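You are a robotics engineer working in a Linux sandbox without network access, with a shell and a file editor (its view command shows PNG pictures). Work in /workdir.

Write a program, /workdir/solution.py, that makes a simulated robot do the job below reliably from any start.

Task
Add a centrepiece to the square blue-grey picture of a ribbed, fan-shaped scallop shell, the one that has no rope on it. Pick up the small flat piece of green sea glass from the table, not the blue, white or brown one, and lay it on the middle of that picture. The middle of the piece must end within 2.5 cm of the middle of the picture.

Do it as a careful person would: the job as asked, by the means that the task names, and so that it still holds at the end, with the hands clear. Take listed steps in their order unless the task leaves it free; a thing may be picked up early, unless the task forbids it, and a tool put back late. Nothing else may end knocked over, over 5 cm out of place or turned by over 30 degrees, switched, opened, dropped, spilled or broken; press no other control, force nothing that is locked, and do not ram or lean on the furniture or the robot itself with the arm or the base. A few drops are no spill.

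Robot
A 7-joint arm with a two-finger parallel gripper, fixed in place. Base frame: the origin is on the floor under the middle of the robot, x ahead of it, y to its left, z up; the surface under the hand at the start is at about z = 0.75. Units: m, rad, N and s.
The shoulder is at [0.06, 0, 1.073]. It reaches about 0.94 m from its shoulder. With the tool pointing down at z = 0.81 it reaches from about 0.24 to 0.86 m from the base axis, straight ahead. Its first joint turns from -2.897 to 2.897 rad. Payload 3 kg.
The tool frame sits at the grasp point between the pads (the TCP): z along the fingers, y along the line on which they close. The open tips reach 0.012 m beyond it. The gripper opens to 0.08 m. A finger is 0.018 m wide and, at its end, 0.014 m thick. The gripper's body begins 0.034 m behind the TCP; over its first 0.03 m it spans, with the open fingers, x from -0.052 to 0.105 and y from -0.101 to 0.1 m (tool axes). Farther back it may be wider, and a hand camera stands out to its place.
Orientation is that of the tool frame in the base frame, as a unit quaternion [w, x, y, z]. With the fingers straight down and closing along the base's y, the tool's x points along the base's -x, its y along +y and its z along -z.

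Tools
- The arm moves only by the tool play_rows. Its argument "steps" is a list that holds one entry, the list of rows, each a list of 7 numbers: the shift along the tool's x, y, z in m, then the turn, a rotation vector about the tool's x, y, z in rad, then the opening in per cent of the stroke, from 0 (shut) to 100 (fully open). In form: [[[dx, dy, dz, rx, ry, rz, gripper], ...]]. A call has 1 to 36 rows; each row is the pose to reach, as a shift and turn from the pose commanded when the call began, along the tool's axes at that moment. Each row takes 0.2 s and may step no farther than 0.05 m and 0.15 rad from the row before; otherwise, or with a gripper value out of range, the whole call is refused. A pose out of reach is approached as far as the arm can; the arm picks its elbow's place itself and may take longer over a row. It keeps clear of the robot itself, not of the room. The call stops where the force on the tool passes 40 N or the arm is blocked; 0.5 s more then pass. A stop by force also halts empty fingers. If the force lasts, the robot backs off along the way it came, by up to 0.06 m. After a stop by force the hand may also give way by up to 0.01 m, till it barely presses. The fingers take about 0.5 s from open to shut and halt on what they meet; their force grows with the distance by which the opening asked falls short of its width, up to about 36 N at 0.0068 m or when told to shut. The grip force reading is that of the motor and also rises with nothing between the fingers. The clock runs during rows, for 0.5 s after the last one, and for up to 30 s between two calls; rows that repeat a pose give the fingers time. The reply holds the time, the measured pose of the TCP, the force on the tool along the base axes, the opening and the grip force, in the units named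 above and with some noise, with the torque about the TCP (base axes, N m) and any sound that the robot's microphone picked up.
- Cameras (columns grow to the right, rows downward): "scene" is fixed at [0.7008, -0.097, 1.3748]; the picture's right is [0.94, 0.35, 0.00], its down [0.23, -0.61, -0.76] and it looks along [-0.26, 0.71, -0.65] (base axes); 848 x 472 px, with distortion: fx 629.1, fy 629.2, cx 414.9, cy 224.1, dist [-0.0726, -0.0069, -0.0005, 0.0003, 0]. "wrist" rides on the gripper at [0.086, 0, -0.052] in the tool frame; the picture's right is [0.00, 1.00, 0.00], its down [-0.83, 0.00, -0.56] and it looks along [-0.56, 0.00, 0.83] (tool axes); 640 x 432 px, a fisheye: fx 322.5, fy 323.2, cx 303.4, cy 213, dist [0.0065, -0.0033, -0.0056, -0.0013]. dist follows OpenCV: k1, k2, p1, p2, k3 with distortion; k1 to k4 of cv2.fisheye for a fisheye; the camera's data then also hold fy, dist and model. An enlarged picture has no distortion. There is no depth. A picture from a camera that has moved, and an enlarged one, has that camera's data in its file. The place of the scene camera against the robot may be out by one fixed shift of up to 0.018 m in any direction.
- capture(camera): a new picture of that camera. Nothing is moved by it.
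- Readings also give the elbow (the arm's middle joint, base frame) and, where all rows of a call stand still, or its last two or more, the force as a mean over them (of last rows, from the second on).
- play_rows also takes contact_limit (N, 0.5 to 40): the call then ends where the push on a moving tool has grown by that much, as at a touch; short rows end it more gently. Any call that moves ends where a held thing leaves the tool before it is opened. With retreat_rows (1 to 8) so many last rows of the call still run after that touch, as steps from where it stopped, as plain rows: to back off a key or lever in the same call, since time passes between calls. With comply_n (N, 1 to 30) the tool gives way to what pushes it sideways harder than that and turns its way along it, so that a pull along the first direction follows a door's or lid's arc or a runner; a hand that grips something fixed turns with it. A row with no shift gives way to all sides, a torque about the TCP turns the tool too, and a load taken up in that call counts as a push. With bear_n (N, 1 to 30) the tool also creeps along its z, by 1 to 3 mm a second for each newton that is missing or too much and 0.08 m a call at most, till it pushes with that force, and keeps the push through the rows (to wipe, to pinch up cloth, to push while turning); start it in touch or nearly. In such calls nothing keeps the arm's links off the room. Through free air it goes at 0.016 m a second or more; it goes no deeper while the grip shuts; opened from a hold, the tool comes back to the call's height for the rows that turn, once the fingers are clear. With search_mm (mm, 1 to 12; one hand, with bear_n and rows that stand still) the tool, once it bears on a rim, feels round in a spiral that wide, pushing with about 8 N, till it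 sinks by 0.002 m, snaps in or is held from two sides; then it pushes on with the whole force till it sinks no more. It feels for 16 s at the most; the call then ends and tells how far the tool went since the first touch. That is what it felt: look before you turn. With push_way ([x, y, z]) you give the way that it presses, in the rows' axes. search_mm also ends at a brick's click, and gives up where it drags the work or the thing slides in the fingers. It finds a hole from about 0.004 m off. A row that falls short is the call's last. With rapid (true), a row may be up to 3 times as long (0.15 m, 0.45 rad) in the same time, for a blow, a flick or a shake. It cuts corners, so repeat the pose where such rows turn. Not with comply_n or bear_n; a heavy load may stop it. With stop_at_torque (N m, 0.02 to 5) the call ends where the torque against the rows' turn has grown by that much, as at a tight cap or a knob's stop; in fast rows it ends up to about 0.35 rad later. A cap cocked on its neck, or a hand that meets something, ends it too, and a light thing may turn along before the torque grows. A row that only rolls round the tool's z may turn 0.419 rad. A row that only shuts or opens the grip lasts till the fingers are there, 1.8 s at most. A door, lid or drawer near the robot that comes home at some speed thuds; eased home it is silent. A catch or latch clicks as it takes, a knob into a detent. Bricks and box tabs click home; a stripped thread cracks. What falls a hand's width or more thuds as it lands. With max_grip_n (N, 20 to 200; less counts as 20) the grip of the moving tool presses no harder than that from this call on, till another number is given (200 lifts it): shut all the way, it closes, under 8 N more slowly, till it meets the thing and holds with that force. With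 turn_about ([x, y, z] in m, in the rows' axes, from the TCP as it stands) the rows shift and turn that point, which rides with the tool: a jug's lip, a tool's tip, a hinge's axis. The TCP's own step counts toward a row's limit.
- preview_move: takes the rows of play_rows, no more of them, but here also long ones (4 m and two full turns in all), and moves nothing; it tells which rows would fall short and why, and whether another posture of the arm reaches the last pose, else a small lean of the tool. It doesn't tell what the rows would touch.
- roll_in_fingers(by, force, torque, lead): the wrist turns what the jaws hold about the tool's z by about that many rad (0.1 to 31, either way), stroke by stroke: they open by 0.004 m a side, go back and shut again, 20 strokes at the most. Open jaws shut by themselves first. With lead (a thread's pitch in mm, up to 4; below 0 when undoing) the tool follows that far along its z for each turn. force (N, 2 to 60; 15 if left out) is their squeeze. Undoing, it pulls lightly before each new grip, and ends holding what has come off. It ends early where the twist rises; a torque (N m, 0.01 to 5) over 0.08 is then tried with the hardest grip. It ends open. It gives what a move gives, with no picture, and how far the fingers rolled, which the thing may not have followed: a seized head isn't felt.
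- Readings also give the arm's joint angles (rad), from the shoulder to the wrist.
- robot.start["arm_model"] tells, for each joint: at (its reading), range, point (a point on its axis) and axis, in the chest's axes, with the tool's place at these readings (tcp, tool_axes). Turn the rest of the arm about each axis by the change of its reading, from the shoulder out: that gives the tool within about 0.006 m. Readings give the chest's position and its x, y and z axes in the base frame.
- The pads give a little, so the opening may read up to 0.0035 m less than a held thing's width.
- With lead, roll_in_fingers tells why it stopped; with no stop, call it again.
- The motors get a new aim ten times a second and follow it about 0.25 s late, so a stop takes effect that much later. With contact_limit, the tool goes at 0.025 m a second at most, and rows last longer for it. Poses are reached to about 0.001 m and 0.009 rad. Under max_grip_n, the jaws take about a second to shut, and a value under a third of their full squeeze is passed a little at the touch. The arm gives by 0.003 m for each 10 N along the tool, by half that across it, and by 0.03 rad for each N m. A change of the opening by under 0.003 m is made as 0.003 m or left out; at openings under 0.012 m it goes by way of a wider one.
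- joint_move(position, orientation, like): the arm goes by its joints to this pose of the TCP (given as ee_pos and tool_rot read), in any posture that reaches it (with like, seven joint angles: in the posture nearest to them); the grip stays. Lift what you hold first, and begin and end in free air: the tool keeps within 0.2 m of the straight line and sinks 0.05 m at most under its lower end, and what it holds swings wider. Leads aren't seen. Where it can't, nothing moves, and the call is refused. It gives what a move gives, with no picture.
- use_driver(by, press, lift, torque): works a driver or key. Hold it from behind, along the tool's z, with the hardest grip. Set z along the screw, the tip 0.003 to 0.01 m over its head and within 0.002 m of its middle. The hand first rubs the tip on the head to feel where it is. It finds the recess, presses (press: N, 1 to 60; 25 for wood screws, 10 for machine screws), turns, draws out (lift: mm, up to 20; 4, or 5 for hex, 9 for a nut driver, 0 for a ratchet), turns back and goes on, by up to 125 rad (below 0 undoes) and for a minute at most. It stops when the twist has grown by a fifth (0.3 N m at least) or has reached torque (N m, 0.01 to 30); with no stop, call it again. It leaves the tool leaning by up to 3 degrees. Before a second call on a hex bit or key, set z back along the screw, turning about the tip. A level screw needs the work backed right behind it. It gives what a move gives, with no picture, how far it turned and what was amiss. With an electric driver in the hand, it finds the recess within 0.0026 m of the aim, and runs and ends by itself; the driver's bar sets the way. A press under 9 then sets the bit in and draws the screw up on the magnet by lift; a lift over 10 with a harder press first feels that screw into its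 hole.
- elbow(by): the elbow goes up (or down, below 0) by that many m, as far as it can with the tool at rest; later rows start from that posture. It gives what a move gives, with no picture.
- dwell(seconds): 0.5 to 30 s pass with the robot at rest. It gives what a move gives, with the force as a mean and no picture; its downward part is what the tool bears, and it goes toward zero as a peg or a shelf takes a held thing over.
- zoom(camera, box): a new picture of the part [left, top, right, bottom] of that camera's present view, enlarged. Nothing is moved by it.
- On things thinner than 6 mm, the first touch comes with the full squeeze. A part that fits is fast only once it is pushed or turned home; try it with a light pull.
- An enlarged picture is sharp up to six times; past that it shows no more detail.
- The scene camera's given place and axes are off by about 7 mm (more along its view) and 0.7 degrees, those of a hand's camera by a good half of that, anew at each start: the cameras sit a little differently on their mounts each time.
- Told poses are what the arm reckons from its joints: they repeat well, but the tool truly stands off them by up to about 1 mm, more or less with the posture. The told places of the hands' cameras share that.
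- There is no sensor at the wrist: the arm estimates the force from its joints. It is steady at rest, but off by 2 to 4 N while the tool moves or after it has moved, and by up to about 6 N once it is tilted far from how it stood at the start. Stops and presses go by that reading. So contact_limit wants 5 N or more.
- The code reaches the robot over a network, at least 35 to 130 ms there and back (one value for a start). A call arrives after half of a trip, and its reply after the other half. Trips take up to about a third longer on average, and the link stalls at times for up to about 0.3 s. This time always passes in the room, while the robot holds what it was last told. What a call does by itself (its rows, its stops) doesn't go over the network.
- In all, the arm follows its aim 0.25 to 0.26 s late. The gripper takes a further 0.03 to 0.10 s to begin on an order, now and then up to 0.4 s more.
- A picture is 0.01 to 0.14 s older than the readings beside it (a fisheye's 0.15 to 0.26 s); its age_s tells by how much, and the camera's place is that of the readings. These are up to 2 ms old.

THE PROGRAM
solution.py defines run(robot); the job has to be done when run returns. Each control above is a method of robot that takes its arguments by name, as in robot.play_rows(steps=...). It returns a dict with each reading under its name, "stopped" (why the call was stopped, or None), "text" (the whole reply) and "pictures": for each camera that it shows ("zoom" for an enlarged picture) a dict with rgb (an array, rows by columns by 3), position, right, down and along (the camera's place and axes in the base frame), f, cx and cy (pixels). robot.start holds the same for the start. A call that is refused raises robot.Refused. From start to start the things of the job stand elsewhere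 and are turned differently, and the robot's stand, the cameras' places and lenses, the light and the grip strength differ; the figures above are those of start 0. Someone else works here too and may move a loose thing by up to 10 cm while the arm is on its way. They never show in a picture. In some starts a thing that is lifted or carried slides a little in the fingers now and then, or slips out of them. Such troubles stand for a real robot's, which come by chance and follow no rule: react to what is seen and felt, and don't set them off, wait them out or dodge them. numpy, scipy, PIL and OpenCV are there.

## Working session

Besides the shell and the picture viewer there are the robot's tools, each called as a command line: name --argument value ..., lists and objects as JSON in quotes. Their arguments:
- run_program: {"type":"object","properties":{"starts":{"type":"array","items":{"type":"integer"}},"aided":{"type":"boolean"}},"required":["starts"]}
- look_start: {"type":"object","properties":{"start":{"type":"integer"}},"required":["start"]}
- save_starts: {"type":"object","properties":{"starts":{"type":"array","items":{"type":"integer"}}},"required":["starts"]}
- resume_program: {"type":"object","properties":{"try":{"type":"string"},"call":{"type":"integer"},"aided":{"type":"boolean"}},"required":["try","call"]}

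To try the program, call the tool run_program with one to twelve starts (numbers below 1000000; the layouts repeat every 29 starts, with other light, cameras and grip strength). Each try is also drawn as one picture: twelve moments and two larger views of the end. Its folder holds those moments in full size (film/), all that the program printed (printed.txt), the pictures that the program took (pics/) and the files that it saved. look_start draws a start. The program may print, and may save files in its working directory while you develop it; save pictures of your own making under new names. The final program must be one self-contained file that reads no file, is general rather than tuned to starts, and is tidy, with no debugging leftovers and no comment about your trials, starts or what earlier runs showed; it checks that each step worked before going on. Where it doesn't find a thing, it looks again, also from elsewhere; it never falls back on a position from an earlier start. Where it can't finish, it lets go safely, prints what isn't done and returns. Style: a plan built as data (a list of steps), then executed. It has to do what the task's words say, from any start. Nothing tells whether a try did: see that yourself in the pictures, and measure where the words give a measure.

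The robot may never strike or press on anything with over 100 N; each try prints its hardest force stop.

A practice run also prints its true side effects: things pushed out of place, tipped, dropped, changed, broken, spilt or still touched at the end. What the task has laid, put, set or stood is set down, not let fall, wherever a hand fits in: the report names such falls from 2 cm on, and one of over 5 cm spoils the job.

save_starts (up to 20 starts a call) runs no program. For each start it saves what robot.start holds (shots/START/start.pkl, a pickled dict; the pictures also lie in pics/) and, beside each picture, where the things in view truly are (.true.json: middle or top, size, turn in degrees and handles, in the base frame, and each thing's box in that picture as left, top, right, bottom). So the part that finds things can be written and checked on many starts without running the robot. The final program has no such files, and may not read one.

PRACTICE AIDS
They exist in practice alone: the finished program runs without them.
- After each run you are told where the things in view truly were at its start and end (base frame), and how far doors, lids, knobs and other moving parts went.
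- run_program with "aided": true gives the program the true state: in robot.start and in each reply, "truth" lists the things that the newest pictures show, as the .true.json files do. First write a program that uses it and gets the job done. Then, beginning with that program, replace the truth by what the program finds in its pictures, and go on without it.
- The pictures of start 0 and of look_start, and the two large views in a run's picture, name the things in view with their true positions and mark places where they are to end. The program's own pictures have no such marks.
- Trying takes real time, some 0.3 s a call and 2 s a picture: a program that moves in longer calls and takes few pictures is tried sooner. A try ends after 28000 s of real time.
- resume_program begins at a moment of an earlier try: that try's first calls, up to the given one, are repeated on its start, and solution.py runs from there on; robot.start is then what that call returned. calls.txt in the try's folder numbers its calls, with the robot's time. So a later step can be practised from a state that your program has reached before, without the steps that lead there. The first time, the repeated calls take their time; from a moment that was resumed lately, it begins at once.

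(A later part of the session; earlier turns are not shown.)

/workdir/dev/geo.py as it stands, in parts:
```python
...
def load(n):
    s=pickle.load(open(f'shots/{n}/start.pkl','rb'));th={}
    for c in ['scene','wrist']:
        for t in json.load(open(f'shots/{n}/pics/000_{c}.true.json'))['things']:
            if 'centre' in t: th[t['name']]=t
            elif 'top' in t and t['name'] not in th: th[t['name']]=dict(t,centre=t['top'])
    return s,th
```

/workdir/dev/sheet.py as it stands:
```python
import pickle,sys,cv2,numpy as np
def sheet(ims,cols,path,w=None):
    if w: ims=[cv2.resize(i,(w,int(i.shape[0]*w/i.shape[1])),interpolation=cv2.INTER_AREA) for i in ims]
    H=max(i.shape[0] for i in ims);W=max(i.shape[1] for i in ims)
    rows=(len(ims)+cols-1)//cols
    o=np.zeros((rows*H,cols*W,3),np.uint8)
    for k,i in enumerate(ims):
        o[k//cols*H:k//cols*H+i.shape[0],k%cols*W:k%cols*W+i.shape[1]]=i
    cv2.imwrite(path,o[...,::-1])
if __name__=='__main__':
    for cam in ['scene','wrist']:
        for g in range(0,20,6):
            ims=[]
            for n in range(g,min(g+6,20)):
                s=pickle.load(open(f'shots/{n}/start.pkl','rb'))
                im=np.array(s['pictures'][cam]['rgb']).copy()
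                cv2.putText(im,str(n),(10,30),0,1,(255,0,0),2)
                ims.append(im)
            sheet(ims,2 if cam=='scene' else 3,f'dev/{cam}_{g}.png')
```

```bash
cd /workdir; ls -R runs/002_start0; cat runs/002_start0/calls.txt | cut -c1-200; grep -E "^(touch|up|shut|zoom|cap)" runs/002_start0/printed.txt | cut -c1-700; python3 -c "
import pickle
L=pickle.load(open('runs/002_start0/log.pkl','rb'))
for t,r in L:
    if t in('touch','set','cap','zoom'): print(t,r.keys(),r['text'],r['stopped'],{k:{a:b for a,b in p.items() if a!='rgb'} for k,p in r['pictures'].items()})
"
```

```text
runs/002_start0:
calls.txt
film
film.png
log.pkl
pics
printed.txt
solution.py

runs/002_start0/film:
00_0s.png
01_0s.png
02_6s.png
03_6s.png
04_6s.png
05_13s.png
06_13s.png
07_19s.png
08_19s.png
09_19s.png
10_24s.png
11_24s.png

runs/002_start0/pics:
000_scene.json
000_scene.png
000_wrist.json
000_wrist.png
002_wrist.json
002_wrist.png
008_zoom.json
008_zoom.png
013_zoom.json
013_zoom.png
1 1.8 s play_rows
2 1.9 s capture
3 3.3 s play_rows
4 5.9 s play_rows
5 9.5 s play_rows
6 10.7 s play_rows
7 10.8 s zoom
8 13.3 s play_rows
9 14.3 s play_rows
10 15.3 s play_rows
11 15.4 s zoom
12 16.8 s play_rows
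13 19.4 s play_rows
14 21.8 s play_rows
15 22.8 s play_rows
16 24.2 s play_rows
cap taken ['wrist']
zoom 3.65 times; it has an f, cx and cy of its own ['zoom']
touch clock: 13.3 | ee_pos: [0.4759, 0.5592, 0.7623] | tool_rot: [0.0, 0.364, 0.931, 0.001] | wrist_force: [-1.7, 0.2, 0.3] | wrist_torque: [0.1, -0.22, 0.05] | opening: 0.044 | finger_force: 0.1 | joint angles: [1.019, 0.892, -0.103, 1.546, 0.126, 0.709, 1.604] | elbow: [0.2229, 0.2492, 1.2078] | joints allow a turn about the tool's z of: [0.698, -5.76] | chest position: [0.0, 0.0, 1.073] | chest axes: [[1.0, 0.0, 0.0], [0.0, 1.0, 0.0], [0.0, 0.0, 1.0]] | stopped in row 5: the force on the tool changed by as much as was asked; the commanded pose now lies on the row's line, as far along as the tool  []
up clock: 14.3 | ee_pos: [0.4764, 0.5586, 0.7636] | tool_rot: [0.002, 0.368, 0.93, -0.002] | wrist_force: [-1.7, 0.6, -0.6] | wrist_torque: [-0.04, -0.24, -0.06] | opening: 0.044 | finger_force: 0.1 | joint angles: [1.026, 0.89, -0.11, 1.546, 0.122, 0.716, 1.616] | elbow: [0.222, 0.2491, 1.2078] | joints allow a turn about the tool's z of: [0.698, -5.76] | chest position: [0.0, 0.0, 1.073] | chest axes: [[1.0, 0.0, 0.0], [0.0, 1.0, 0.0], [0.0, 0.0, 1.0]] []
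shut clock: 15.3 | ee_pos: [0.4759, 0.5596, 0.7626] | tool_rot: [0.0, 0.368, 0.93, 0.001] | wrist_force: [-1.8, 0.5, -1.0] | wrist_torque: [0.07, -0.31, 0.05] | opening: 0.024 | finger_force: 0.1 | joint angles: [1.023, 0.892, -0.105, 1.546, 0.127, 0.709, 1.613] | elbow: [0.2229, 0.249, 1.2068] | joints allow a turn about the tool's z of: [0.698, -5.76] | chest position: [0.0, 0.0, 1.073] | chest axes: [[1.0, 0.0, 0.0], [0.0, 1.0, 0.0], [0.0, 0.0, 1.0]] []
zoom 3.65 times; it has an f, cx and cy of its own ['zoom']
cap dict_keys(['stopped', 'text', 'taken', 'truth', 'pictures']) taken None {'wrist': {'position': array([0.3887, 0.5596, 1.0321]), 'right': array([0.0015, 1.    , 0.001 ]), 'down': array([ 0.8266, -0.0018,  0.5629]), 'along': array([ 5.629e-01, -1.000e-04, -8.266e-01]), 'f': 322.5, 'cx': 303.4, 'cy': 213.0, 'fy': 323.2, 'dist': array([ 0.0065, -0.0033, -0.0056, -0.0013]), 'model': 'fisheye', 'age_s': 0.227}}
zoom dict_keys(['stopped', 'text', '3.65 times; it has an f, cx and cy of its own', 'truth', 'pictures']) 3.65 times; it has an f, cx and cy of its own None {'zoom': {'position': array([ 0.7008, -0.097 ,  1.3748]), 'right': array([0.9377, 0.3475, 0.    ]), 'down': array([ 0.2252, -0.6076, -0.7616]), 'along': array([-0.2646,  0.7142, -0.648 ]), 'f': 2293.8, 'cx': 383.2, 'cy': 267.2, 'age_s': 0.09}}
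touch dict_keys(['stopped', 'text', 'clock', 'ee_pos', 'tool_rot', 'wrist_force', 'wrist_torque', 'opening', 'finger_force', 'joint angles', 'elbow', "joints allow a turn about the tool's z of", 'chest position', 'chest axes', 'stopped in row 5', 'truth', 'pictures']) clock: 13.3
ee_pos: [0.4759, 0.5592, 0.7623]
tool_rot: [0.0, 0.364, 0.931, 0.001]
wrist_force: [-1.7, 0.2, 0.3]
wrist_torque: [0.1, -0.22, 0.05]
opening: 0.044
finger_force: 0.1
joint angles: [1.019, 0.892, -0.103, 1.546, 0.126, 0.709, 1.604]
elbow: [0.2229, 0.2492, 1.2078]
joints allow a turn about the tool's z of: [0.698, -5.76]
chest position: [0.0, 0.0, 1.073]
chest axes: [[1.0, 0.0, 0.0], [0.0, 1.0, 0.0], [0.0, 0.0, 1.0]]
stopped in row 5: the force on the tool changed by as much as was asked; the commanded pose now lies on the row's line, as far along as the tool got stopped in row 5: the force on the tool changed by as much as was asked; the commanded pose now lies on the row's line, as far along as the tool got {}
zoom dict_keys(['stopped', 'text', '3.65 times; it has an f, cx and cy of its own', 'truth', 'pictures']) 3.65 times; it has an f, cx and cy of its own None {'zoom': {'position': array([ 0.7008, -0.097 ,  1.3748]), 'right': array([0.9377, 0.3475, 0.    ]), 'down': array([ 0.2252, -0.6076, -0.7616]), 'along': array([-0.2646,  0.7142, -0.648 ]), 'f': 2293.8, 'cx': 383.2, 'cy': 267.2, 'age_s': 0.101}}
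set dict_keys(['stopped', 'text', 'clock', 'ee_pos', 'tool_rot', 'wrist_force', 'wrist_torque', 'opening', 'finger_force', 'joint angles', 'elbow', "joints allow a turn about the tool's z of", 'chest position', 'chest axes', 'stopped in row 5', 'truth', 'pictures']) clock: 21.8
ee_pos: [0.6623, 0.3846, 0.7829]
tool_rot: [0.001, 0.363, 0.932, 0.002]
wrist_force: [-1.5, 0.7, 0.9]
wrist_torque: [-0.05, -0.28, 0.02]
opening: 0.0199
finger_force: 21.3
joint angles: [0.675, 0.901, -0.133, 1.471, 0.15, 0.775, 1.23]
elbow: [0.3001, 0.1779, 1.2048]
joints allow a turn about the tool's z of: [1.047, -5.411]
chest position: [0.0, 0.0, 1.073]
chest axes: [[1.0, 0.0, 0.0], [0.0, 1.0, 0.0], [0.0, 0.0, 1.0]]
stopped in row 5: the force on the tool changed by as much as was asked; the commanded pose now lies on the row's line, as far along as the tool got stopped in row 5: the force on the tool changed by as much as was asked; the commanded pose now lies on the row's line, as far along as the tool got {}
```

View /workdir/runs/002_start0/film.png

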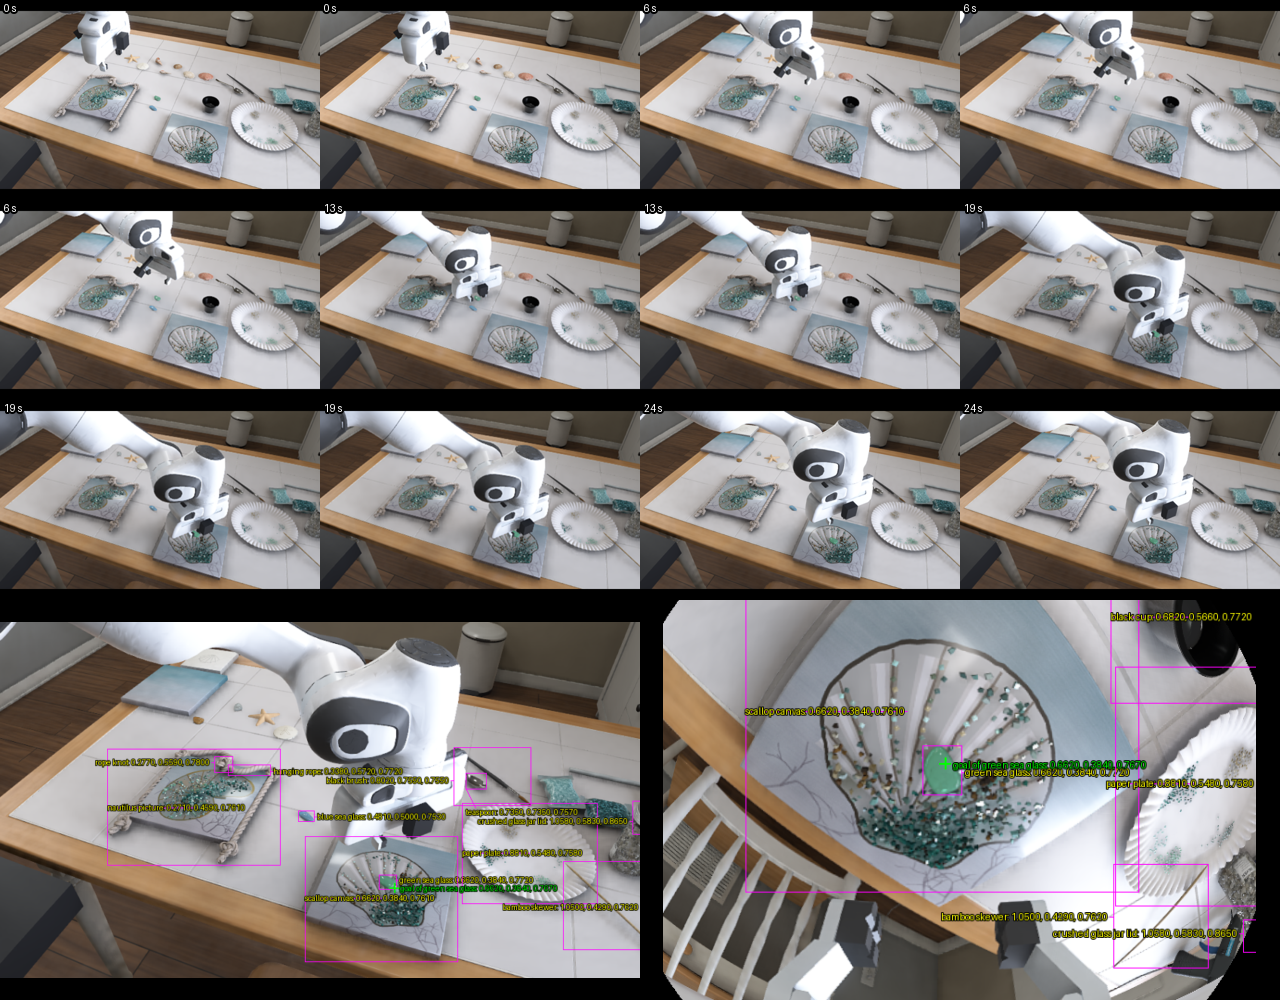

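```bash
cd /workdir; python3 -c "
import sys;sys.path.insert(0,'dev')
from sheet import *
ims=[cv2.imread(f'runs/002_start{n}/pics/{k}_zoom.png')[...,::-1] for k in ['008','013'] for n in [0,2,4]]
sheet(ims,3,'dev/a.png')"
```

```text
(no output)
```

View /workdir/dev/a.png

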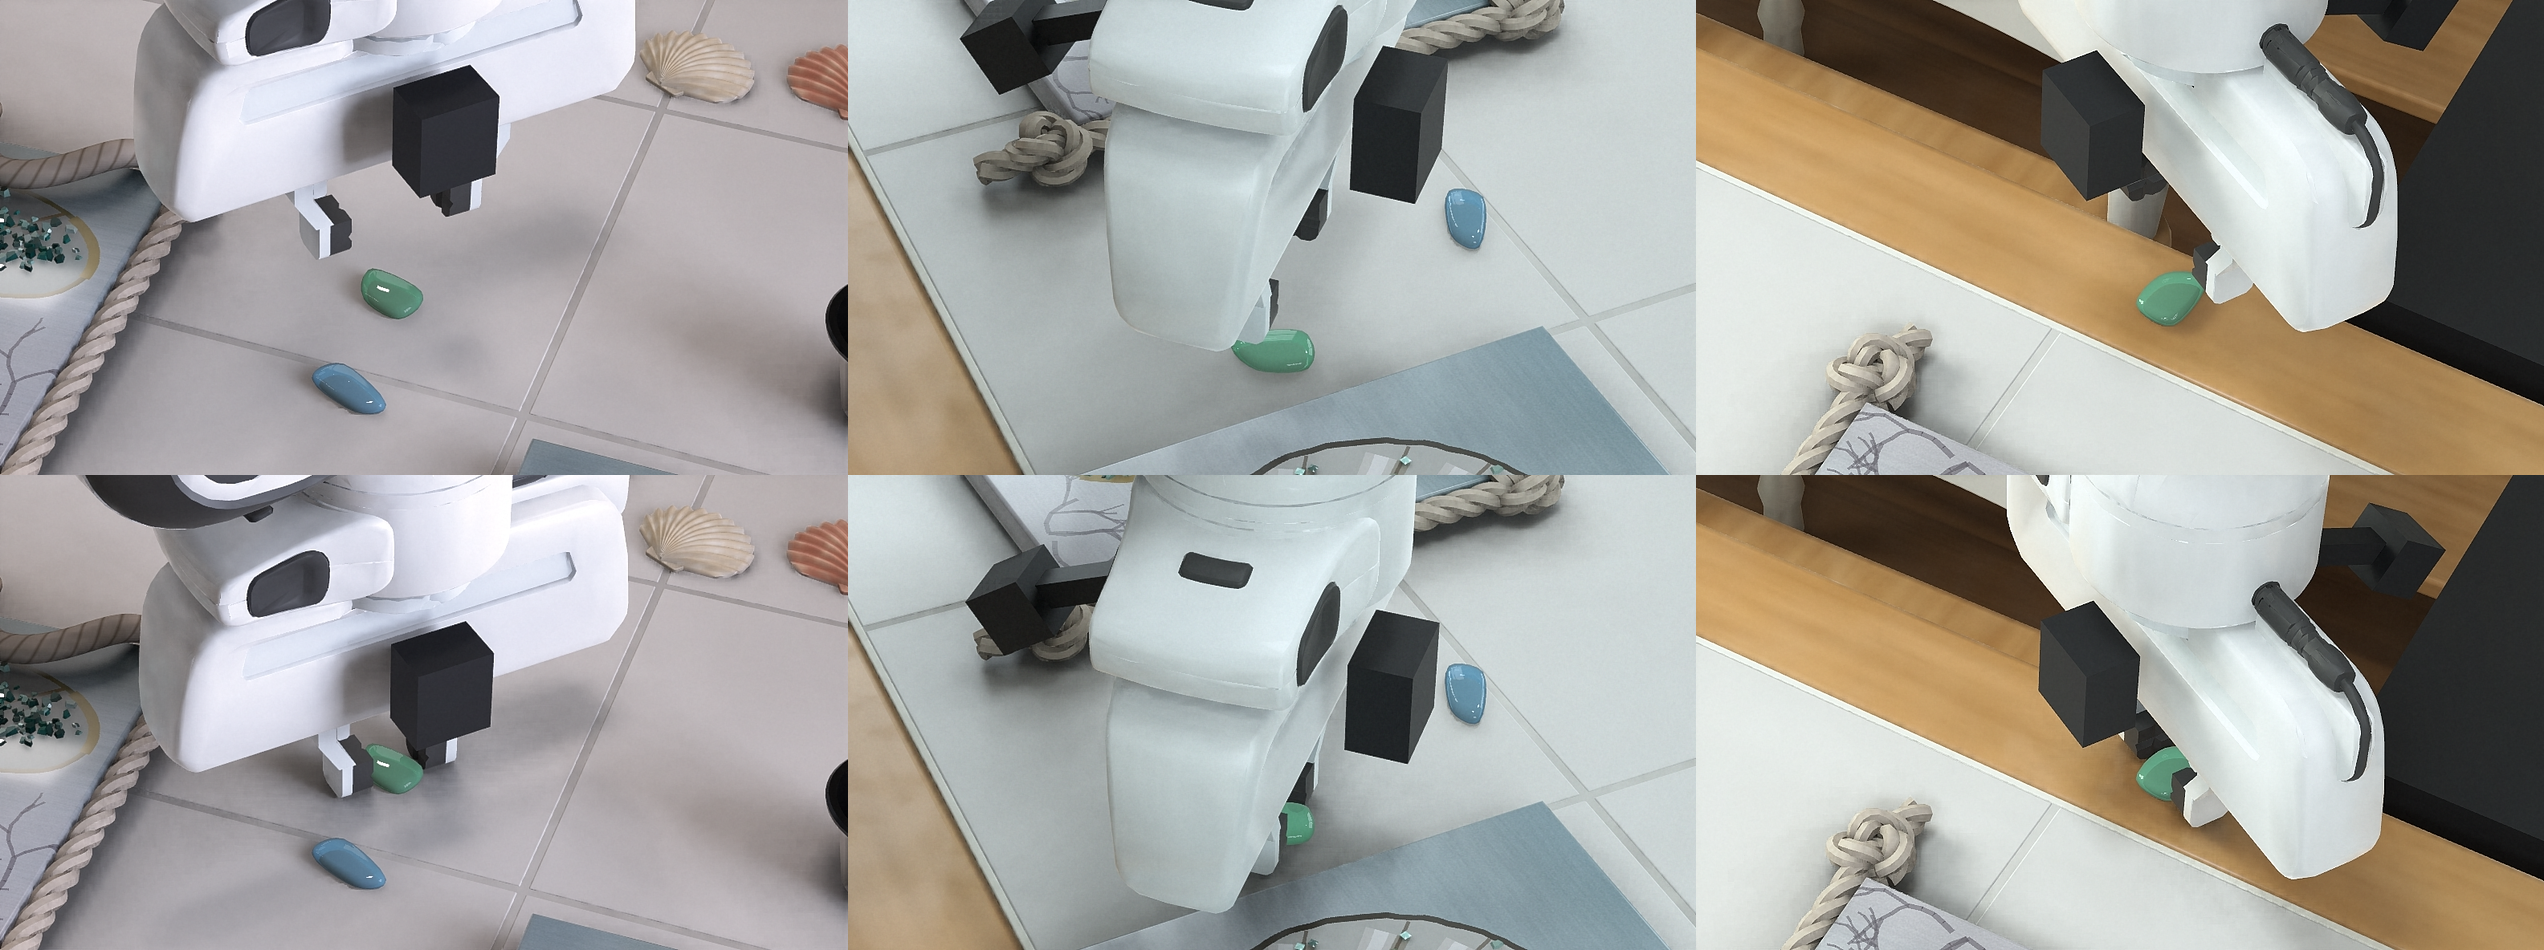

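```bash
cd /workdir; cat > solution.py <<'E'
import pickle
import numpy as np
from scipy.spatial.transform import Rotation as Rot

LOG=[]
def down(yaw):
    return Rot.from_euler('z',yaw)*Rot.from_quat([0,1,0,0])
class Arm:
    def __init__(s,robot):
        s.r=robot;s.last=robot.start;s.grip=100
    def pose(s):
        q=s.last['tool_rot'];return np.array(s.last['ee_pos']),Rot.from_quat([q[1],q[2],q[3],q[0]])
    def move(s,p,yaw,grip=None,step=0.04,tag='move',hold=1,**kw):
        if grip is not None:s.grip=grip
        p0,R0=s.pose();d=R0.inv().apply(np.array(p)-p0);w=(R0.inv()*down(yaw)).as_rotvec()
        n=int(max(1,np.ceil(np.linalg.norm(d)/step),np.ceil(np.linalg.norm(w)/0.14)))
        rows=[[*map(float,d*k/n),*map(float,w*k/n),s.grip] for k in range(1,n+1)]
        s.last=s.r.play_rows(steps=[rows+[rows[-1]]*hold],**kw)
        LOG.append((tag,dict(s.last)))
        if s.last['stopped'] or tag in('shut','lift','carry'):print(tag,s.last['clock'],s.last['ee_pos'],s.last['opening'],s.last['finger_force'],(s.last['stopped'] or '')[:60])
    def cap(s,tag,cam='wrist'):
        r=s.r.capture(camera=cam);LOG.append((tag,dict(r,state={k:v for k,v in s.last.items() if k not in('pictures','truth')})))
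        g=find(r,'green sea glass')
        if g and (not hasattr(s,'g') or np.linalg.norm(np.subtract(g['centre'],s.g['centre']))>0.003):print(tag,s.last['clock'],g['centre'],g['yaw'],g['tilt'])
        if g:s.g=g
        return r
def find(rep,name):
    for t in rep['truth']:
        if t['name']==name: return t
def run(robot):
    a=Arm(robot)
    try:
        a.g=g=find(robot.start,'green sea glass');c=find(robot.start,'scallop canvas')
        LOG.append(('start',dict(robot.start)))
        G=lambda:np.array(a.g['centre']);C=np.array(c.get('top',c.get('centre')))
        rad=np.arctan2(G()[1],G()[0])
        a.move([*G()[:2],0.98],0);a.cap('high')
        for attempt in range(3):
            rad=np.arctan2(G()[1],G()[0])
            a.move([*G()[:2],0.86],rad-0.6);a.cap('v0')
            a.move([*G()[:2],0.86],rad+1.0);a.cap('v1')
            yaw=(np.radians(a.g['yaw'])-rad+1.3)%np.pi-1.3+rad
            a.move([*G()[:2],0.86],yaw,grip=45);a.cap('v2')
            a.move([*G()[:2],G()[2]+0.045],yaw);a.cap('pre')
            yaw=(np.radians(a.g['yaw'])-rad+1.3)%np.pi-1.3+rad
            P=G()
            a.move([*P[:2],P[2]+0.03],yaw)
            a.move([*P[:2],0.755],yaw,tag='touch',step=0.01,contact_limit=6)
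            z=a.pose()[0][2]+0.0007
            a.move([*P[:2],z],yaw,grip=0,tag='shut',max_grip_n=25,hold=5)
            a.move([*P[:2],0.80],yaw,tag='lift',step=0.02);a.cap('held')
            if a.last['opening']>0.01:
                a.move([C[0],C[1],0.80],yaw,tag='carry',step=0.03);a.cap('over')
            if a.last['opening']>0.01:break
            a.move([*a.pose()[0][:2],0.95],yaw,grip=100);a.cap('lost')
        c=find(LOG[-1][1],'scallop canvas') or c;C=np.array(c.get('top',c.get('centre')))
        a.move([C[0],C[1],0.80],yaw)
        a.move([C[0],C[1],0.77],yaw,tag='set',step=0.01,contact_limit=6)
        p=a.pose()[0]
        a.move(p,yaw,grip=45,tag='open')
        a.move([C[0],C[1],0.90],yaw,tag='away');a.cap('end');a.cap('endscene','scene')
    finally:
        pickle.dump(LOG,open('log.pkl','wb'))
E
cp solution.py dev/aided.py
```

```text
(no output)
```

run_program --starts '[1,3,5,6,7,8,9,10,11,12,13,14]' --aided true

```text
start 1: the program ran to its end; ended at 23 s after 23 calls; force stops 1, the hardest at 40 N; side effects: none; picture: runs/003_start1/film.png
truly, at the start (base frame, m): green sea glass middle [0.459, 0.46, 0.753], turned -112.0 degrees; scallop canvas top [0.612, 0.434, 0.767], turned -180.0 degrees; blue sea glass middle [0.431, 0.55, 0.753], turned 180.0 degrees; scallop canvas middle [0.612, 0.434, 0.761], turned -180.0 degrees; nautilus picture middle [0.221, 0.509, 0.761], turned -177.0 degrees; hanging rope middle [0.288, 0.622, 0.772]; rope knot middle [0.227, 0.609, 0.78], turned 180.0 degrees; black cup middle [0.632, 0.616, 0.772], turned 180.0 degrees
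truly, at the end (base frame, m): green sea glass middle [0.613, 0.434, 0.772], turned -132.0 degrees; scallop canvas top [0.617, 0.433, 0.767], turned -180.0 degrees; scallop canvas middle [0.617, 0.433, 0.761], turned -180.0 degrees; black cup middle [0.632, 0.616, 0.772], turned 180.0 degrees; blue sea glass middle [0.431, 0.55, 0.753], turned 180.0 degrees; paper plate middle [0.831, 0.598, 0.758], turned 180.0 degrees; teaspoon middle [0.685, 0.785, 0.757], turned -30.0 degrees; hanging rope middle [0.288, 0.622, 0.772]; bamboo skewer middle [1.0, 0.479, 0.762], turned -124.0 degrees; white scallop shell middle [0.505, 0.81, 0.756], turned 150.0 degrees; black brush middle [0.752, 0.805, 0.755], turned -41.0 degrees; nautilus picture middle [0.221, 0.509, 0.761], turned -177.0 degrees; auger shell middle [0.403, 0.784, 0.757], turned -160.0 degrees; rope knot middle [0.227, 0.609, 0.78], turned 180.0 degrees
touch 12.5 [0.4596, 0.4596, 0.7627] 0.0357 0.1 stopped in row 3: the force on the tool passed its limit at 
shut 14.3 [0.4589, 0.4608, 0.7635] 0.0197 23.8 
lift 15.6 [0.4591, 0.4588, 0.7997] 0.0197 23.5 
held 15.6 [0.459, 0.459, 0.79] -112.0 2
carry 17.7 [0.6123, 0.434, 0.8001] 0.0188 24.2 
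over 17.7 [0.611, 0.435, 0.79] -145.0 18
set 20.4 [0.6117, 0.4342, 0.7824] 0.0177 24.2 stopped in row 4: the force on the tool changed by as much a
end 22.8 [0.613, 0.434, 0.772] -132.0 6

start 3: the program ran to its end; ended at 25 s after 23 calls; force stops 0; side effects: none; picture: runs/003_start3/film.png
truly, at the start (base frame, m): green sea glass middle [0.451, 0.543, 0.753], turned 155.0 degrees; scallop canvas top [0.612, 0.384, 0.767], turned -180.0 degrees; rope knot middle [0.227, 0.559, 0.78], turned 180.0 degrees; hanging rope middle [0.179, 0.603, 0.76]; nautilus picture middle [0.221, 0.459, 0.761], turned -177.0 degrees; hanging rope middle [0.288, 0.572, 0.772]; brown sea glass middle [0.064, 0.726, 0.753], turned -39.0 degrees; sand dollar middle [0.285, 0.75, 0.754], turned 180.0 degrees; dried starfish middle [0.207, 0.794, 0.755], turned -170.0 degrees; white sea glass middle [0.129, 0.814, 0.753], turned -86.0 degrees; blue sea glass middle [0.431, 0.5, 0.753], turned 180.0 degrees
truly, at the end (base frame, m): green sea glass middle [0.611, 0.384, 0.772], turned 154.0 degrees; scallop canvas top [0.612, 0.384, 0.767], turned -180.0 degrees; scallop canvas middle [0.612, 0.384, 0.761], turned -180.0 degrees; black cup middle [0.632, 0.566, 0.772], turned 180.0 degrees; blue sea glass middle [0.431, 0.5, 0.753], turned 180.0 degrees; paper plate middle [0.831, 0.548, 0.758], turned 180.0 degrees; teaspoon middle [0.685, 0.735, 0.757], turned -30.0 degrees; hanging rope middle [0.288, 0.572, 0.772]; bamboo skewer middle [1.0, 0.429, 0.762], turned -124.0 degrees; white scallop shell middle [0.505, 0.76, 0.756], turned 150.0 degrees; pink scallop shell middle [0.58, 0.774, 0.756], turned -165.0 degrees; black brush middle [0.752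, 0.755, 0.755], turned -41.0 degrees; nautilus picture middle [0.221, 0.459, 0.761], turned -177.0 degrees; auger shell middle [0.402, 0.734, 0.757], turned -160.0 degrees; rope knot middle [0.227, 0.559, 0.78], turned 180.0 degrees
touch 13.9 [0.4506, 0.5432, 0.7623] 0.0362 0.1 stopped in row 4: the force on the tool changed by as much a
shut 15.7 [0.4516, 0.5432, 0.7634] 0.0198 24.6 
lift 16.9 [0.4495, 0.5431, 0.7995] 0.0198 24.6 
held 16.9 [0.45, 0.543, 0.79] 155.0 1
carry 19.6 [0.6121, 0.3835, 0.8009] 0.0198 24.9 
over 19.6 [0.612, 0.383, 0.791] 155.0 2
set 22.5 [0.6118, 0.3845, 0.7831] 0.0198 25.1 stopped in row 4: the force on the tool changed by as much a
end 25.0 [0.611, 0.384, 0.772] 154.0 7

start 5: the program ran to its end; ended at 24 s after 23 calls; force stops 0; side effects: none; picture: runs/003_start5/film.png
truly, at the start (base frame, m): green sea glass middle [0.42, 0.599, 0.753], turned 155.0 degrees; scallop canvas top [0.612, 0.435, 0.767], turned -180.0 degrees; scallop canvas middle [0.612, 0.435, 0.761], turned -180.0 degrees; blue sea glass middle [0.431, 0.55, 0.753], turned -180.0 degrees; nautilus picture middle [0.221, 0.509, 0.761], turned -177.0 degrees; hanging rope middle [0.288, 0.622, 0.772]; rope knot middle [0.227, 0.609, 0.78], turned 180.0 degrees; black cup middle [0.632, 0.617, 0.772], turned -180.0 degrees
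truly, at the end (base frame, m): green sea glass middle [0.612, 0.435, 0.772], turned 129.0 degrees; scallop canvas top [0.612, 0.435, 0.767], turned -180.0 degrees; scallop canvas middle [0.612, 0.435, 0.761], turned -180.0 degrees; black cup middle [0.632, 0.617, 0.772], turned -180.0 degrees; blue sea glass middle [0.431, 0.55, 0.753], turned -180.0 degrees; paper plate middle [0.831, 0.598, 0.758], turned -180.0 degrees; teaspoon middle [0.685, 0.785, 0.757], turned -30.0 degrees; hanging rope middle [0.288, 0.622, 0.772]; white scallop shell middle [0.505, 0.81, 0.756], turned 150.0 degrees; pink scallop shell middle [0.58, 0.825, 0.756], turned -165.0 degrees; black brush middle [0.752, 0.805, 0.755], turned -41.0 degrees; nautilus picture middle [0.221, 0.509, 0.761], turned -177.0 degrees; auger shell middle [0.402, 0.784, 0.757], turned -160.0 degrees; rope knot middle [0.227, 0.609, 0.78], turned 180.0 degrees
touch 13.3 [0.4208, 0.6001, 0.7631] 0.0357 0.2 stopped in row 4: the force on the tool changed by as much a
shut 15.1 [0.4201, 0.5988, 0.763] 0.0197 22.3 
lift 16.3 [0.4198, 0.5992, 0.8001] 0.0197 21.7 
held 16.3 [0.419, 0.599, 0.791] 154.0 2
carry 18.9 [0.6116, 0.4343, 0.8011] 0.0197 22.0 
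over 18.9 [0.611, 0.434, 0.792] 154.0 2
set 21.6 [0.6114, 0.4348, 0.7852] 0.0179 22.2 stopped in row 3: the force on the tool changed by as much a
end 23.9 [0.612, 0.435, 0.772] 129.0 6

start 6: the program ran to its end; ended at 26 s after 23 calls; force stops 0; side effects: none; picture: runs/003_start6/film.png
truly, at the start (base frame, m): green sea glass middle [0.414, 0.393, 0.753], turned -145.0 degrees; scallop canvas top [0.612, 0.385, 0.767], turned -180.0 degrees; scallop canvas middle [0.612, 0.385, 0.761], turned -180.0 degrees; blue sea glass middle [0.431, 0.5, 0.753], turned -180.0 degrees
truly, at the end (base frame, m): green sea glass middle [0.611, 0.385, 0.772], turned -146.0 degrees; scallop canvas top [0.612, 0.384, 0.767], turned -180.0 degrees; scallop canvas middle [0.612, 0.384, 0.761], turned -180.0 degrees; black cup middle [0.632, 0.567, 0.772], turned -180.0 degrees; blue sea glass middle [0.431, 0.5, 0.753], turned -180.0 degrees; paper plate middle [0.831, 0.548, 0.758], turned -180.0 degrees; teaspoon middle [0.685, 0.735, 0.757], turned -30.0 degrees; hanging rope middle [0.288, 0.572, 0.772]; white scallop shell middle [0.505, 0.76, 0.756], turned 150.0 degrees; pink scallop shell middle [0.58, 0.775, 0.756], turned -165.0 degrees; black brush middle [0.752, 0.755, 0.755], turned -41.0 degrees; bamboo skewer middle [1.0, 0.43, 0.762], turned -124.0 degrees; nautilus picture middle [0.221, 0.459, 0.761], turned -177.0 degrees; auger shell middle [0.402, 0.734, 0.757], turned -160.0 degrees; rope knot middle [0.227, 0.559, 0.78], turned 180.0 degrees
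touch 14.5 [0.4146, 0.3933, 0.7617] 0.0355 0.1 stopped in row 4: the force on the tool changed by as much a
shut 16.4 [0.4142, 0.3934, 0.762] 0.02 21.1 
lift 17.6 [0.4135, 0.3924, 0.8002] 0.02 21.1 
held 17.6 [0.412, 0.392, 0.792] -145.0 0
carry 20.0 [0.6123, 0.3846, 0.8005] 0.02 21.3 
over 20.0 [0.611, 0.385, 0.793] -145.0 0
set 22.9 [0.6124, 0.3853, 0.7812] 0.02 20.7 stopped in row 4: the force on the tool changed by as much a
end 25.4 [0.611, 0.385, 0.772] -146.0 8

start 7: the program ran to its end; ended at 24 s after 23 calls; force stops 0; side effects: none; picture: runs/003_start7/film.png
truly, at the start (base frame, m): green sea glass middle [0.456, 0.413, 0.753], turned 176.0 degrees; scallop canvas top [0.612, 0.384, 0.767], turned -180.0 degrees; nautilus picture middle [0.221, 0.459, 0.761], turned -177.0 degrees; rope knot middle [0.227, 0.559, 0.78], turned 180.0 degrees; hanging rope middle [0.288, 0.572, 0.772]; hanging rope middle [0.179, 0.603, 0.76]; blue sea glass middle [0.431, 0.5, 0.753], turned 180.0 degrees; brown sea glass middle [0.064, 0.726, 0.753], turned -39.0 degrees; sand dollar middle [0.285, 0.75, 0.754], turned 180.0 degrees; dried starfish middle [0.207, 0.794, 0.755], turned -170.0 degrees
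truly, at the end (base frame, m): green sea glass middle [0.612, 0.385, 0.772], turned 174.0 degrees; scallop canvas top [0.612, 0.384, 0.767], turned -180.0 degrees; scallop canvas middle [0.612, 0.384, 0.761], turned -180.0 degrees; black cup middle [0.632, 0.566, 0.772], turned 180.0 degrees; blue sea glass middle [0.431, 0.5, 0.753], turned 180.0 degrees; paper plate middle [0.831, 0.548, 0.758], turned 180.0 degrees; teaspoon middle [0.685, 0.735, 0.757], turned -30.0 degrees; hanging rope middle [0.288, 0.572, 0.772]; white scallop shell middle [0.505, 0.76, 0.756], turned 150.0 degrees; pink scallop shell middle [0.58, 0.774, 0.756], turned -165.0 degrees; bamboo skewer middle [1.0, 0.429, 0.762], turned -124.0 degrees; black brush middle [0.752, 0.755, 0.755], turned -41.0 degrees; nautilus picture middle [0.221, 0.459, 0.761], turned -177.0 degrees; auger shell middle [0.402, 0.734, 0.757], turned -160.0 degrees; rope knot middle [0.227, 0.559, 0.78], turned 180.0 degrees; crushed glass jar lid middle [1.008, 0.583, 0.865], turned -172.0 degrees
touch 14.3 [0.4565, 0.4126, 0.7627] 0.0358 0.0 stopped in row 3: the force on the tool changed by as much a
shut 16.0 [0.4555, 0.4134, 0.7637] 0.0198 22.4 
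lift 17.2 [0.4555, 0.4128, 0.7997] 0.0198 21.8 
held 17.2 [0.455, 0.413, 0.79] 176.0 1
carry 19.2 [0.6125, 0.3831, 0.7999] 0.0198 22.0 
over 19.2 [0.612, 0.384, 0.791] 176.0 2
set 21.9 [0.6126, 0.3844, 0.7827] 0.0198 22.2 stopped in row 4: the force on the tool changed by as much a
end 24.2 [0.612, 0.385, 0.772] 174.0 8

start 8: the program ran to its end; ended at 27 s after 23 calls; force stops 0; side effects: none; picture: runs/003_start8/film.png
truly, at the start (base frame, m): green sea glass middle [0.456, 0.614, 0.753], turned -151.0 degrees; scallop canvas top [0.612, 0.384, 0.767], turned -180.0 degrees; scallop canvas middle [0.612, 0.384, 0.761], turned -180.0 degrees
truly, at the end (base frame, m): green sea glass middle [0.612, 0.383, 0.772], turned -151.0 degrees; scallop canvas top [0.612, 0.383, 0.767], turned -180.0 degrees; scallop canvas middle [0.612, 0.383, 0.761], turned -180.0 degrees; black cup middle [0.632, 0.566, 0.772], turned 180.0 degrees; blue sea glass middle [0.431, 0.5, 0.753], turned 180.0 degrees; paper plate middle [0.831, 0.548, 0.758], turned 180.0 degrees; teaspoon middle [0.685, 0.735, 0.757], turned -30.0 degrees; white scallop shell middle [0.505, 0.76, 0.756], turned 150.0 degrees; pink scallop shell middle [0.58, 0.774, 0.756], turned -165.0 degrees; bamboo skewer middle [1.0, 0.429, 0.762], turned -124.0 degrees; black brush middle [0.752, 0.755, 0.755], turned -41.0 degrees; nautilus picture middle [0.221, 0.459, 0.761], turned -177.0 degrees; auger shell middle [0.402, 0.734, 0.757], turned -160.0 degrees; crushed glass jar lid middle [1.008, 0.583, 0.865], turned -172.0 degrees
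touch 15.4 [0.4549, 0.6138, 0.7621] 0.0356 0.4 stopped in row 4: the force on the tool changed by as much a
shut 17.2 [0.4563, 0.6145, 0.7621] 0.0198 23.5 
lift 18.4 [0.4564, 0.613, 0.8005] 0.0198 22.7 
held 18.4 [0.455, 0.613, 0.792] -151.0 0
carry 21.2 [0.6117, 0.3845, 0.8014] 0.0198 23.3 
over 21.2 [0.611, 0.384, 0.793] -152.0 1
set 24.0 [0.6124, 0.3847, 0.7818] 0.0198 23.0 stopped in row 4: the force on the tool changed by as much a
end 26.4 [0.612, 0.383, 0.772] -151.0 6

start 9: the program ran to its end; ended at 24 s after 23 calls; force stops 0; side effects: none; picture: runs/003_start9/film.png
truly, at the start (base frame, m): green sea glass middle [0.383, 0.53, 0.753], turned -78.0 degrees; scallop canvas top [0.612, 0.385, 0.767], turned -180.0 degrees; nautilus picture middle [0.221, 0.459, 0.761], turned -177.0 degrees; blue sea glass middle [0.431, 0.5, 0.753], turned -180.0 degrees; hanging rope middle [0.288, 0.572, 0.772]; rope knot middle [0.227, 0.559, 0.78], turned 180.0 degrees; scallop canvas middle [0.612, 0.385, 0.761], turned -180.0 degrees; hanging rope middle [0.179, 0.603, 0.76]; black cup middle [0.632, 0.567, 0.772], turned -180.0 degrees; auger shell middle [0.402, 0.734, 0.757], turned -160.0 degrees
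truly, at the end (base frame, m): green sea glass middle [0.612, 0.386, 0.772], turned -74.0 degrees; scallop canvas top [0.612, 0.385, 0.767], turned -179.0 degrees; scallop canvas middle [0.612, 0.385, 0.761], turned -179.0 degrees; black cup middle [0.632, 0.567, 0.772], turned -180.0 degrees; blue sea glass middle [0.431, 0.5, 0.753], turned -180.0 degrees; paper plate middle [0.831, 0.548, 0.758], turned -180.0 degrees; teaspoon middle [0.685, 0.735, 0.757], turned -30.0 degrees; hanging rope middle [0.288, 0.572, 0.772]; white scallop shell middle [0.505, 0.76, 0.756], turned 150.0 degrees; pink scallop shell middle [0.58, 0.775, 0.756], turned -165.0 degrees; bamboo skewer middle [1.0, 0.43, 0.762], turned -124.0 degrees; black brush middle [0.752, 0.755, 0.755], turned -41.0 degrees; nautilus picture middle [0.221, 0.459, 0.761], turned -177.0 degrees; auger shell middle [0.402, 0.734, 0.757], turned -160.0 degrees; rope knot middle [0.227, 0.559, 0.78], turned 180.0 degrees
pre 9.2 [0.458, 0.582, 0.753] -75.0 0
touch 12.5 [0.4572, 0.5824, 0.7622] 0.0361 0.5 stopped in row 3: the force on the tool changed by as much a
shut 14.7 [0.4584, 0.582, 0.7631] 0.0199 20.9 
lift 15.9 [0.459, 0.5821, 0.8002] 0.0199 21.7 
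held 15.9 [0.459, 0.582, 0.79] -75.0 0
carry 18.6 [0.6116, 0.385, 0.7996] 0.0199 20.8 
over 18.6 [0.612, 0.385, 0.79] -75.0 1
set 21.3 [0.6124, 0.3854, 0.783] 0.0199 21.4 stopped in row 4: the force on the tool changed by as much a
end 23.6 [0.612, 0.386, 0.772] -74.0 7

start 10: the program ran to its end; ended at 27 s after 23 calls; force stops 0; side effects: none; picture: runs/003_start10/film.png
truly, at the start (base frame, m): green sea glass middle [0.357, 0.273, 0.753], turned -14.0 degrees; scallop canvas top [0.662, 0.384, 0.767], turned -180.0 degrees; scallop canvas middle [0.662, 0.384, 0.761], turned -180.0 degrees; blue sea glass middle [0.481, 0.5, 0.753], turned 180.0 degrees; nautilus picture middle [0.271, 0.459, 0.761], turned -177.0 degrees
truly, at the end (base frame, m): green sea glass middle [0.662, 0.384, 0.772], turned -14.0 degrees; scallop canvas top [0.662, 0.384, 0.767], turned -180.0 degrees; scallop canvas middle [0.662, 0.384, 0.761], turned -180.0 degrees; black cup middle [0.682, 0.566, 0.772], turned 180.0 degrees; blue sea glass middle [0.481, 0.5, 0.753], turned 180.0 degrees; paper plate middle [0.881, 0.548, 0.758], turned 180.0 degrees; teaspoon middle [0.735, 0.735, 0.757], turned -30.0 degrees; hanging rope middle [0.338, 0.572, 0.772]; white scallop shell middle [0.555, 0.76, 0.756], turned 150.0 degrees; bamboo skewer middle [1.05, 0.429, 0.762], turned -124.0 degrees; pink scallop shell middle [0.63, 0.774, 0.756], turned -165.0 degrees; black brush middle [0.802, 0.755, 0.755], turned -41.0 degrees; nautilus picture middle [0.271, 0.459, 0.761], turned -177.0 degrees; auger shell middle [0.452, 0.734, 0.757], turned -160.0 degrees; rope knot middle [0.277, 0.559, 0.78], turned 180.0 degrees; crushed glass jar lid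 middle [1.058, 0.583, 0.865], turned -172.0 degrees
touch 14.8 [0.3569, 0.2728, 0.7623] 0.0359 0.1 stopped in row 4: the force on the tool changed by as much a
shut 16.6 [0.3569, 0.2728, 0.7623] 0.0199 20.9 
lift 17.9 [0.3569, 0.2729, 0.8009] 0.0199 20.7 
held 17.9 [0.357, 0.273, 0.791] -14.0 1
carry 21.0 [0.6619, 0.3845, 0.8005] 0.0199 20.9 
over 21.0 [0.662, 0.384, 0.791] -14.0 0
set 24.1 [0.6623, 0.3843, 0.7827] 0.0199 21.0 stopped in row 3: the force on the tool changed by as much a
end 26.5 [0.662, 0.384, 0.772] -14.0 6

start 11: the program ran to its end; ended at 45 s after 38 calls; force stops 1, the hardest at 40 N; side effects: none; picture: runs/003_start11/film.png
truly, at the start (base frame, m): green sea glass middle [0.434, 0.45, 0.753], turned -177.0 degrees; scallop canvas top [0.612, 0.385, 0.767], turned -180.0 degrees
truly, at the end (base frame, m): green sea glass middle [0.612, 0.385, 0.772], turned 174.0 degrees; scallop canvas top [0.612, 0.385, 0.767], turned -180.0 degrees; scallop canvas middle [0.612, 0.385, 0.761], turned -180.0 degrees; black cup middle [0.632, 0.567, 0.772], turned -180.0 degrees; blue sea glass middle [0.431, 0.5, 0.753], turned -180.0 degrees; paper plate middle [0.831, 0.548, 0.758], turned -180.0 degrees; teaspoon middle [0.685, 0.735, 0.757], turned -30.0 degrees; hanging rope middle [0.288, 0.572, 0.772]; white scallop shell middle [0.505, 0.76, 0.756], turned 150.0 degrees; pink scallop shell middle [0.58, 0.775, 0.756], turned -165.0 degrees; bamboo skewer middle [1.0, 0.43, 0.762], turned -124.0 degrees; black brush middle [0.752, 0.755, 0.755], turned -41.0 degrees; nautilus picture middle [0.221, 0.459, 0.761], turned -177.0 degrees; auger shell middle [0.402, 0.734, 0.757], turned -160.0 degrees; rope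 knot middle [0.227, 0.559, 0.78], turned 180.0 degrees
pre 13.0 [0.423, 0.371, 0.753] 176.0 0
touch 16.2 [0.423, 0.3714, 0.7681] 0.0358 0.0 stopped in row 3: the force on the tool changed by as much a
shut 18.0 [0.4233, 0.3704, 0.7684] 0.0 0.2 
lift 19.2 [0.4232, 0.3717, 0.8002] 0.0 0.1 
held 19.2 [0.422, 0.36, 0.753] 178.0 0
touch 33.8 [0.4219, 0.3603, 0.7628] 0.0349 0.0 stopped in row 3: the force on the tool passed its limit at 
shut 36.2 [0.4219, 0.3602, 0.763] 0.0198 20.8 
lift 37.4 [0.4215, 0.3602, 0.8003] 0.0198 21.3 
held 37.4 [0.421, 0.36, 0.791] 176.0 1
carry 39.8 [0.6122, 0.3861, 0.799] 0.0198 21.0 
over 39.8 [0.612, 0.386, 0.79] 177.0 1
set 42.7 [0.6122, 0.3843, 0.7827] 0.0198 20.6 stopped in row 4: the force on the tool changed by as much a
end 45.1 [0.612, 0.385, 0.772] 174.0 6

start 12: the program ran to its end; ended at 58 s after 53 calls; force stops 0; side effects: none; picture: runs/003_start12/film.png
truly, at the start (base frame, m): green sea glass middle [0.45, 0.612, 0.753], turned 92.0 degrees; scallop canvas top [0.612, 0.384, 0.767], turned -180.0 degrees; nautilus picture middle [0.221, 0.459, 0.761], turned -177.0 degrees; rope knot middle [0.227, 0.559, 0.78], turned 180.0 degrees; hanging rope middle [0.179, 0.603, 0.76]; hanging rope middle [0.288, 0.572, 0.772]; brown sea glass middle [0.064, 0.726, 0.753], turned -39.0 degrees
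truly, at the end (base frame, m): green sea glass middle [0.533, 0.651, 0.753], turned 91.0 degrees; scallop canvas top [0.609, 0.385, 0.767], turned -179.0 degrees; scallop canvas middle [0.609, 0.385, 0.761], turned -179.0 degrees; black cup middle [0.632, 0.566, 0.772], turned 180.0 degrees; blue sea glass middle [0.431, 0.5, 0.753], turned 180.0 degrees; paper plate middle [0.831, 0.548, 0.758], turned 180.0 degrees; teaspoon middle [0.685, 0.735, 0.757], turned -30.0 degrees; hanging rope middle [0.288, 0.572, 0.772]; white scallop shell middle [0.505, 0.76, 0.756], turned 150.0 degrees; pink scallop shell middle [0.58, 0.774, 0.756], turned -165.0 degrees; bamboo skewer middle [1.0, 0.429, 0.762], turned -124.0 degrees; black brush middle [0.752, 0.755, 0.755], turned -41.0 degrees; nautilus picture middle [0.221, 0.459, 0.761], turned -177.0 degrees; auger shell middle [0.402, 0.734, 0.757], turned -160.0 degrees; rope knot middle [0.227, 0.559, 0.78], turned 180.0 degrees; crushed glass jar lid middle [1.008, 0.583, 0.865], turned -172.0 degrees
pre 10.4 [0.51, 0.638, 0.753] 92.0 0
touch 13.2 [0.5099, 0.6382, 0.7683] 0.036 0.0 stopped in row 3: the force on the tool changed by as much a
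shut 14.9 [0.5104, 0.6377, 0.7693] 0.0 6.2 
lift 16.0 [0.5094, 0.6377, 0.8] 0.0 6.6 
held 16.0 [0.533, 0.651, 0.753] 91.0 0
shut 30.6 [0.5319, 0.6494, 0.7844] 0.0 0.0 
lift 31.4 [0.5323, 0.6494, 0.7846] 0.0 0.0 
shut 48.0 [0.5325, 0.6491, 0.7833] 0.0 31.9 
lift 48.8 [0.5325, 0.6491, 0.7833] 0.0 31.3 
set 55.1 [0.612, 0.3844, 0.7823] 0.0796 0.0 stopped in row 4: the force on the tool changed by as much a

start 13: the program ran to its end; ended at 43 s after 40 calls; force stops 1, the hardest at 40 N; side effects: none; picture: runs/003_start13/film.png
truly, at the start (base frame, m): green sea glass middle [0.313, 0.256, 0.753], turned -153.0 degrees; scallop canvas top [0.612, 0.384, 0.767], turned -180.0 degrees
truly, at the end (base frame, m): green sea glass middle [0.61, 0.386, 0.772], turned -87.0 degrees; scallop canvas top [0.611, 0.384, 0.767], turned -180.0 degrees; scallop canvas middle [0.611, 0.384, 0.761], turned -180.0 degrees; black cup middle [0.632, 0.566, 0.772], turned 180.0 degrees; blue sea glass middle [0.431, 0.5, 0.753], turned 180.0 degrees; paper plate middle [0.831, 0.548, 0.758], turned 180.0 degrees; teaspoon middle [0.685, 0.735, 0.757], turned -30.0 degrees; hanging rope middle [0.288, 0.572, 0.772]; white scallop shell middle [0.505, 0.76, 0.756], turned 150.0 degrees; bamboo skewer middle [1.0, 0.429, 0.762], turned -124.0 degrees; pink scallop shell middle [0.58, 0.774, 0.756], turned -165.0 degrees; black brush middle [0.752, 0.755, 0.755], turned -41.0 degrees; nautilus picture middle [0.221, 0.459, 0.761], turned -177.0 degrees; auger shell middle [0.402, 0.734, 0.757], turned -160.0 degrees; rope knot middle [0.227, 0.559, 0.78], turned 180.0 degrees; crushed glass jar lid middle [1.008, 0.583, 0.865], turned -172.0 degrees
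touch 14.4 [0.3126, 0.2567, 0.7626] 0.0358 0.0 stopped in row 3: the force on the tool passed its limit at 
shut 16.2 [0.3134, 0.2565, 0.7627] 0.0198 21.1 
lift 17.4 [0.3127, 0.2554, 0.8004] 0.0198 21.4 
held 17.4 [0.312, 0.255, 0.791] -155.0 0
carry 20.1 [0.5775, 0.3705, 0.8] 0.0 0.1 stopped in row 10: the held thing left the tool; the command
over 20.1 [0.529, 0.34, 0.77] -85.0 180
touch 32.7 [0.5291, 0.3407, 0.782] 0.0373 0.0 stopped in row 3: the force on the tool changed by as much a
shut 34.5 [0.5289, 0.3389, 0.7827] 0.0198 21.9 
lift 35.5 [0.5294, 0.3398, 0.7999] 0.0198 21.9 
held 35.5 [0.53, 0.341, 0.788] -86.0 176
carry 37.7 [0.6119, 0.3838, 0.8004] 0.0198 20.7 
over 37.7 [0.612, 0.385, 0.788] -86.0 176
set 40.4 [0.6109, 0.3848, 0.7858] 0.0198 20.6 stopped in row 3: the force on the tool changed by as much a
end 42.8 [0.61, 0.386, 0.772] -87.0 174

start 14: the program ran to its end; ended at 46 s after 53 calls; force stops 0; side effects: none; picture: runs/003_start14/film.png
truly, at the start (base frame, m): green sea glass middle [0.529, 0.614, 0.753], turned 21.0 degrees; scallop canvas top [0.662, 0.435, 0.767], turned -180.0 degrees; nautilus picture middle [0.271, 0.509, 0.761], turned -177.0 degrees; rope knot middle [0.277, 0.609, 0.78], turned 180.0 degrees; hanging rope middle [0.338, 0.622, 0.772]; blue sea glass middle [0.481, 0.55, 0.753], turned -180.0 degrees; hanging rope middle [0.229, 0.653, 0.76]; scallop canvas middle [0.662, 0.435, 0.761], turned -180.0 degrees
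truly, at the end (base frame, m): green sea glass middle [0.595, 0.618, 0.753], turned 24.0 degrees; scallop canvas top [0.661, 0.436, 0.767], turned -179.0 degrees; scallop canvas middle [0.661, 0.436, 0.761], turned -179.0 degrees; black cup middle [0.682, 0.617, 0.772], turned -180.0 degrees; blue sea glass middle [0.481, 0.55, 0.753], turned -180.0 degrees; paper plate middle [0.881, 0.598, 0.758], turned -180.0 degrees; teaspoon middle [0.735, 0.785, 0.757], turned -30.0 degrees; hanging rope middle [0.338, 0.622, 0.772]; white scallop shell middle [0.555, 0.81, 0.756], turned 150.0 degrees; pink scallop shell middle [0.63, 0.825, 0.756], turned -165.0 degrees; bamboo skewer middle [1.05, 0.48, 0.762], turned -124.0 degrees; black brush middle [0.802, 0.805, 0.755], turned -41.0 degrees; nautilus picture middle [0.271, 0.509, 0.761], turned -177.0 degrees; auger shell middle [0.452, 0.784, 0.757], turned -160.0 degrees; rope knot middle [0.277, 0.609, 0.78], turned 180.0 degrees
pre 11.6 [0.595, 0.618, 0.753] 24.0 0
shut 15.1 [0.577, 0.6149, 0.7849] 0.0 26.4 
lift 15.9 [0.5776, 0.6142, 0.7857] 0.0 27.1 
shut 26.5 [0.5883, 0.6124, 0.8386] 0.014 0.1 
lift 27.5 [0.5882, 0.6122, 0.8291] 0.0 0.1 
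shut 36.7 [0.5886, 0.6103, 0.8384] 0.0129 0.0 
lift 37.5 [0.589, 0.6106, 0.8339] 0.0 0.1 
set 42.9 [0.6614, 0.435, 0.7835] 0.08 0.0 stopped in row 4: the force on the tool changed by as much a
```

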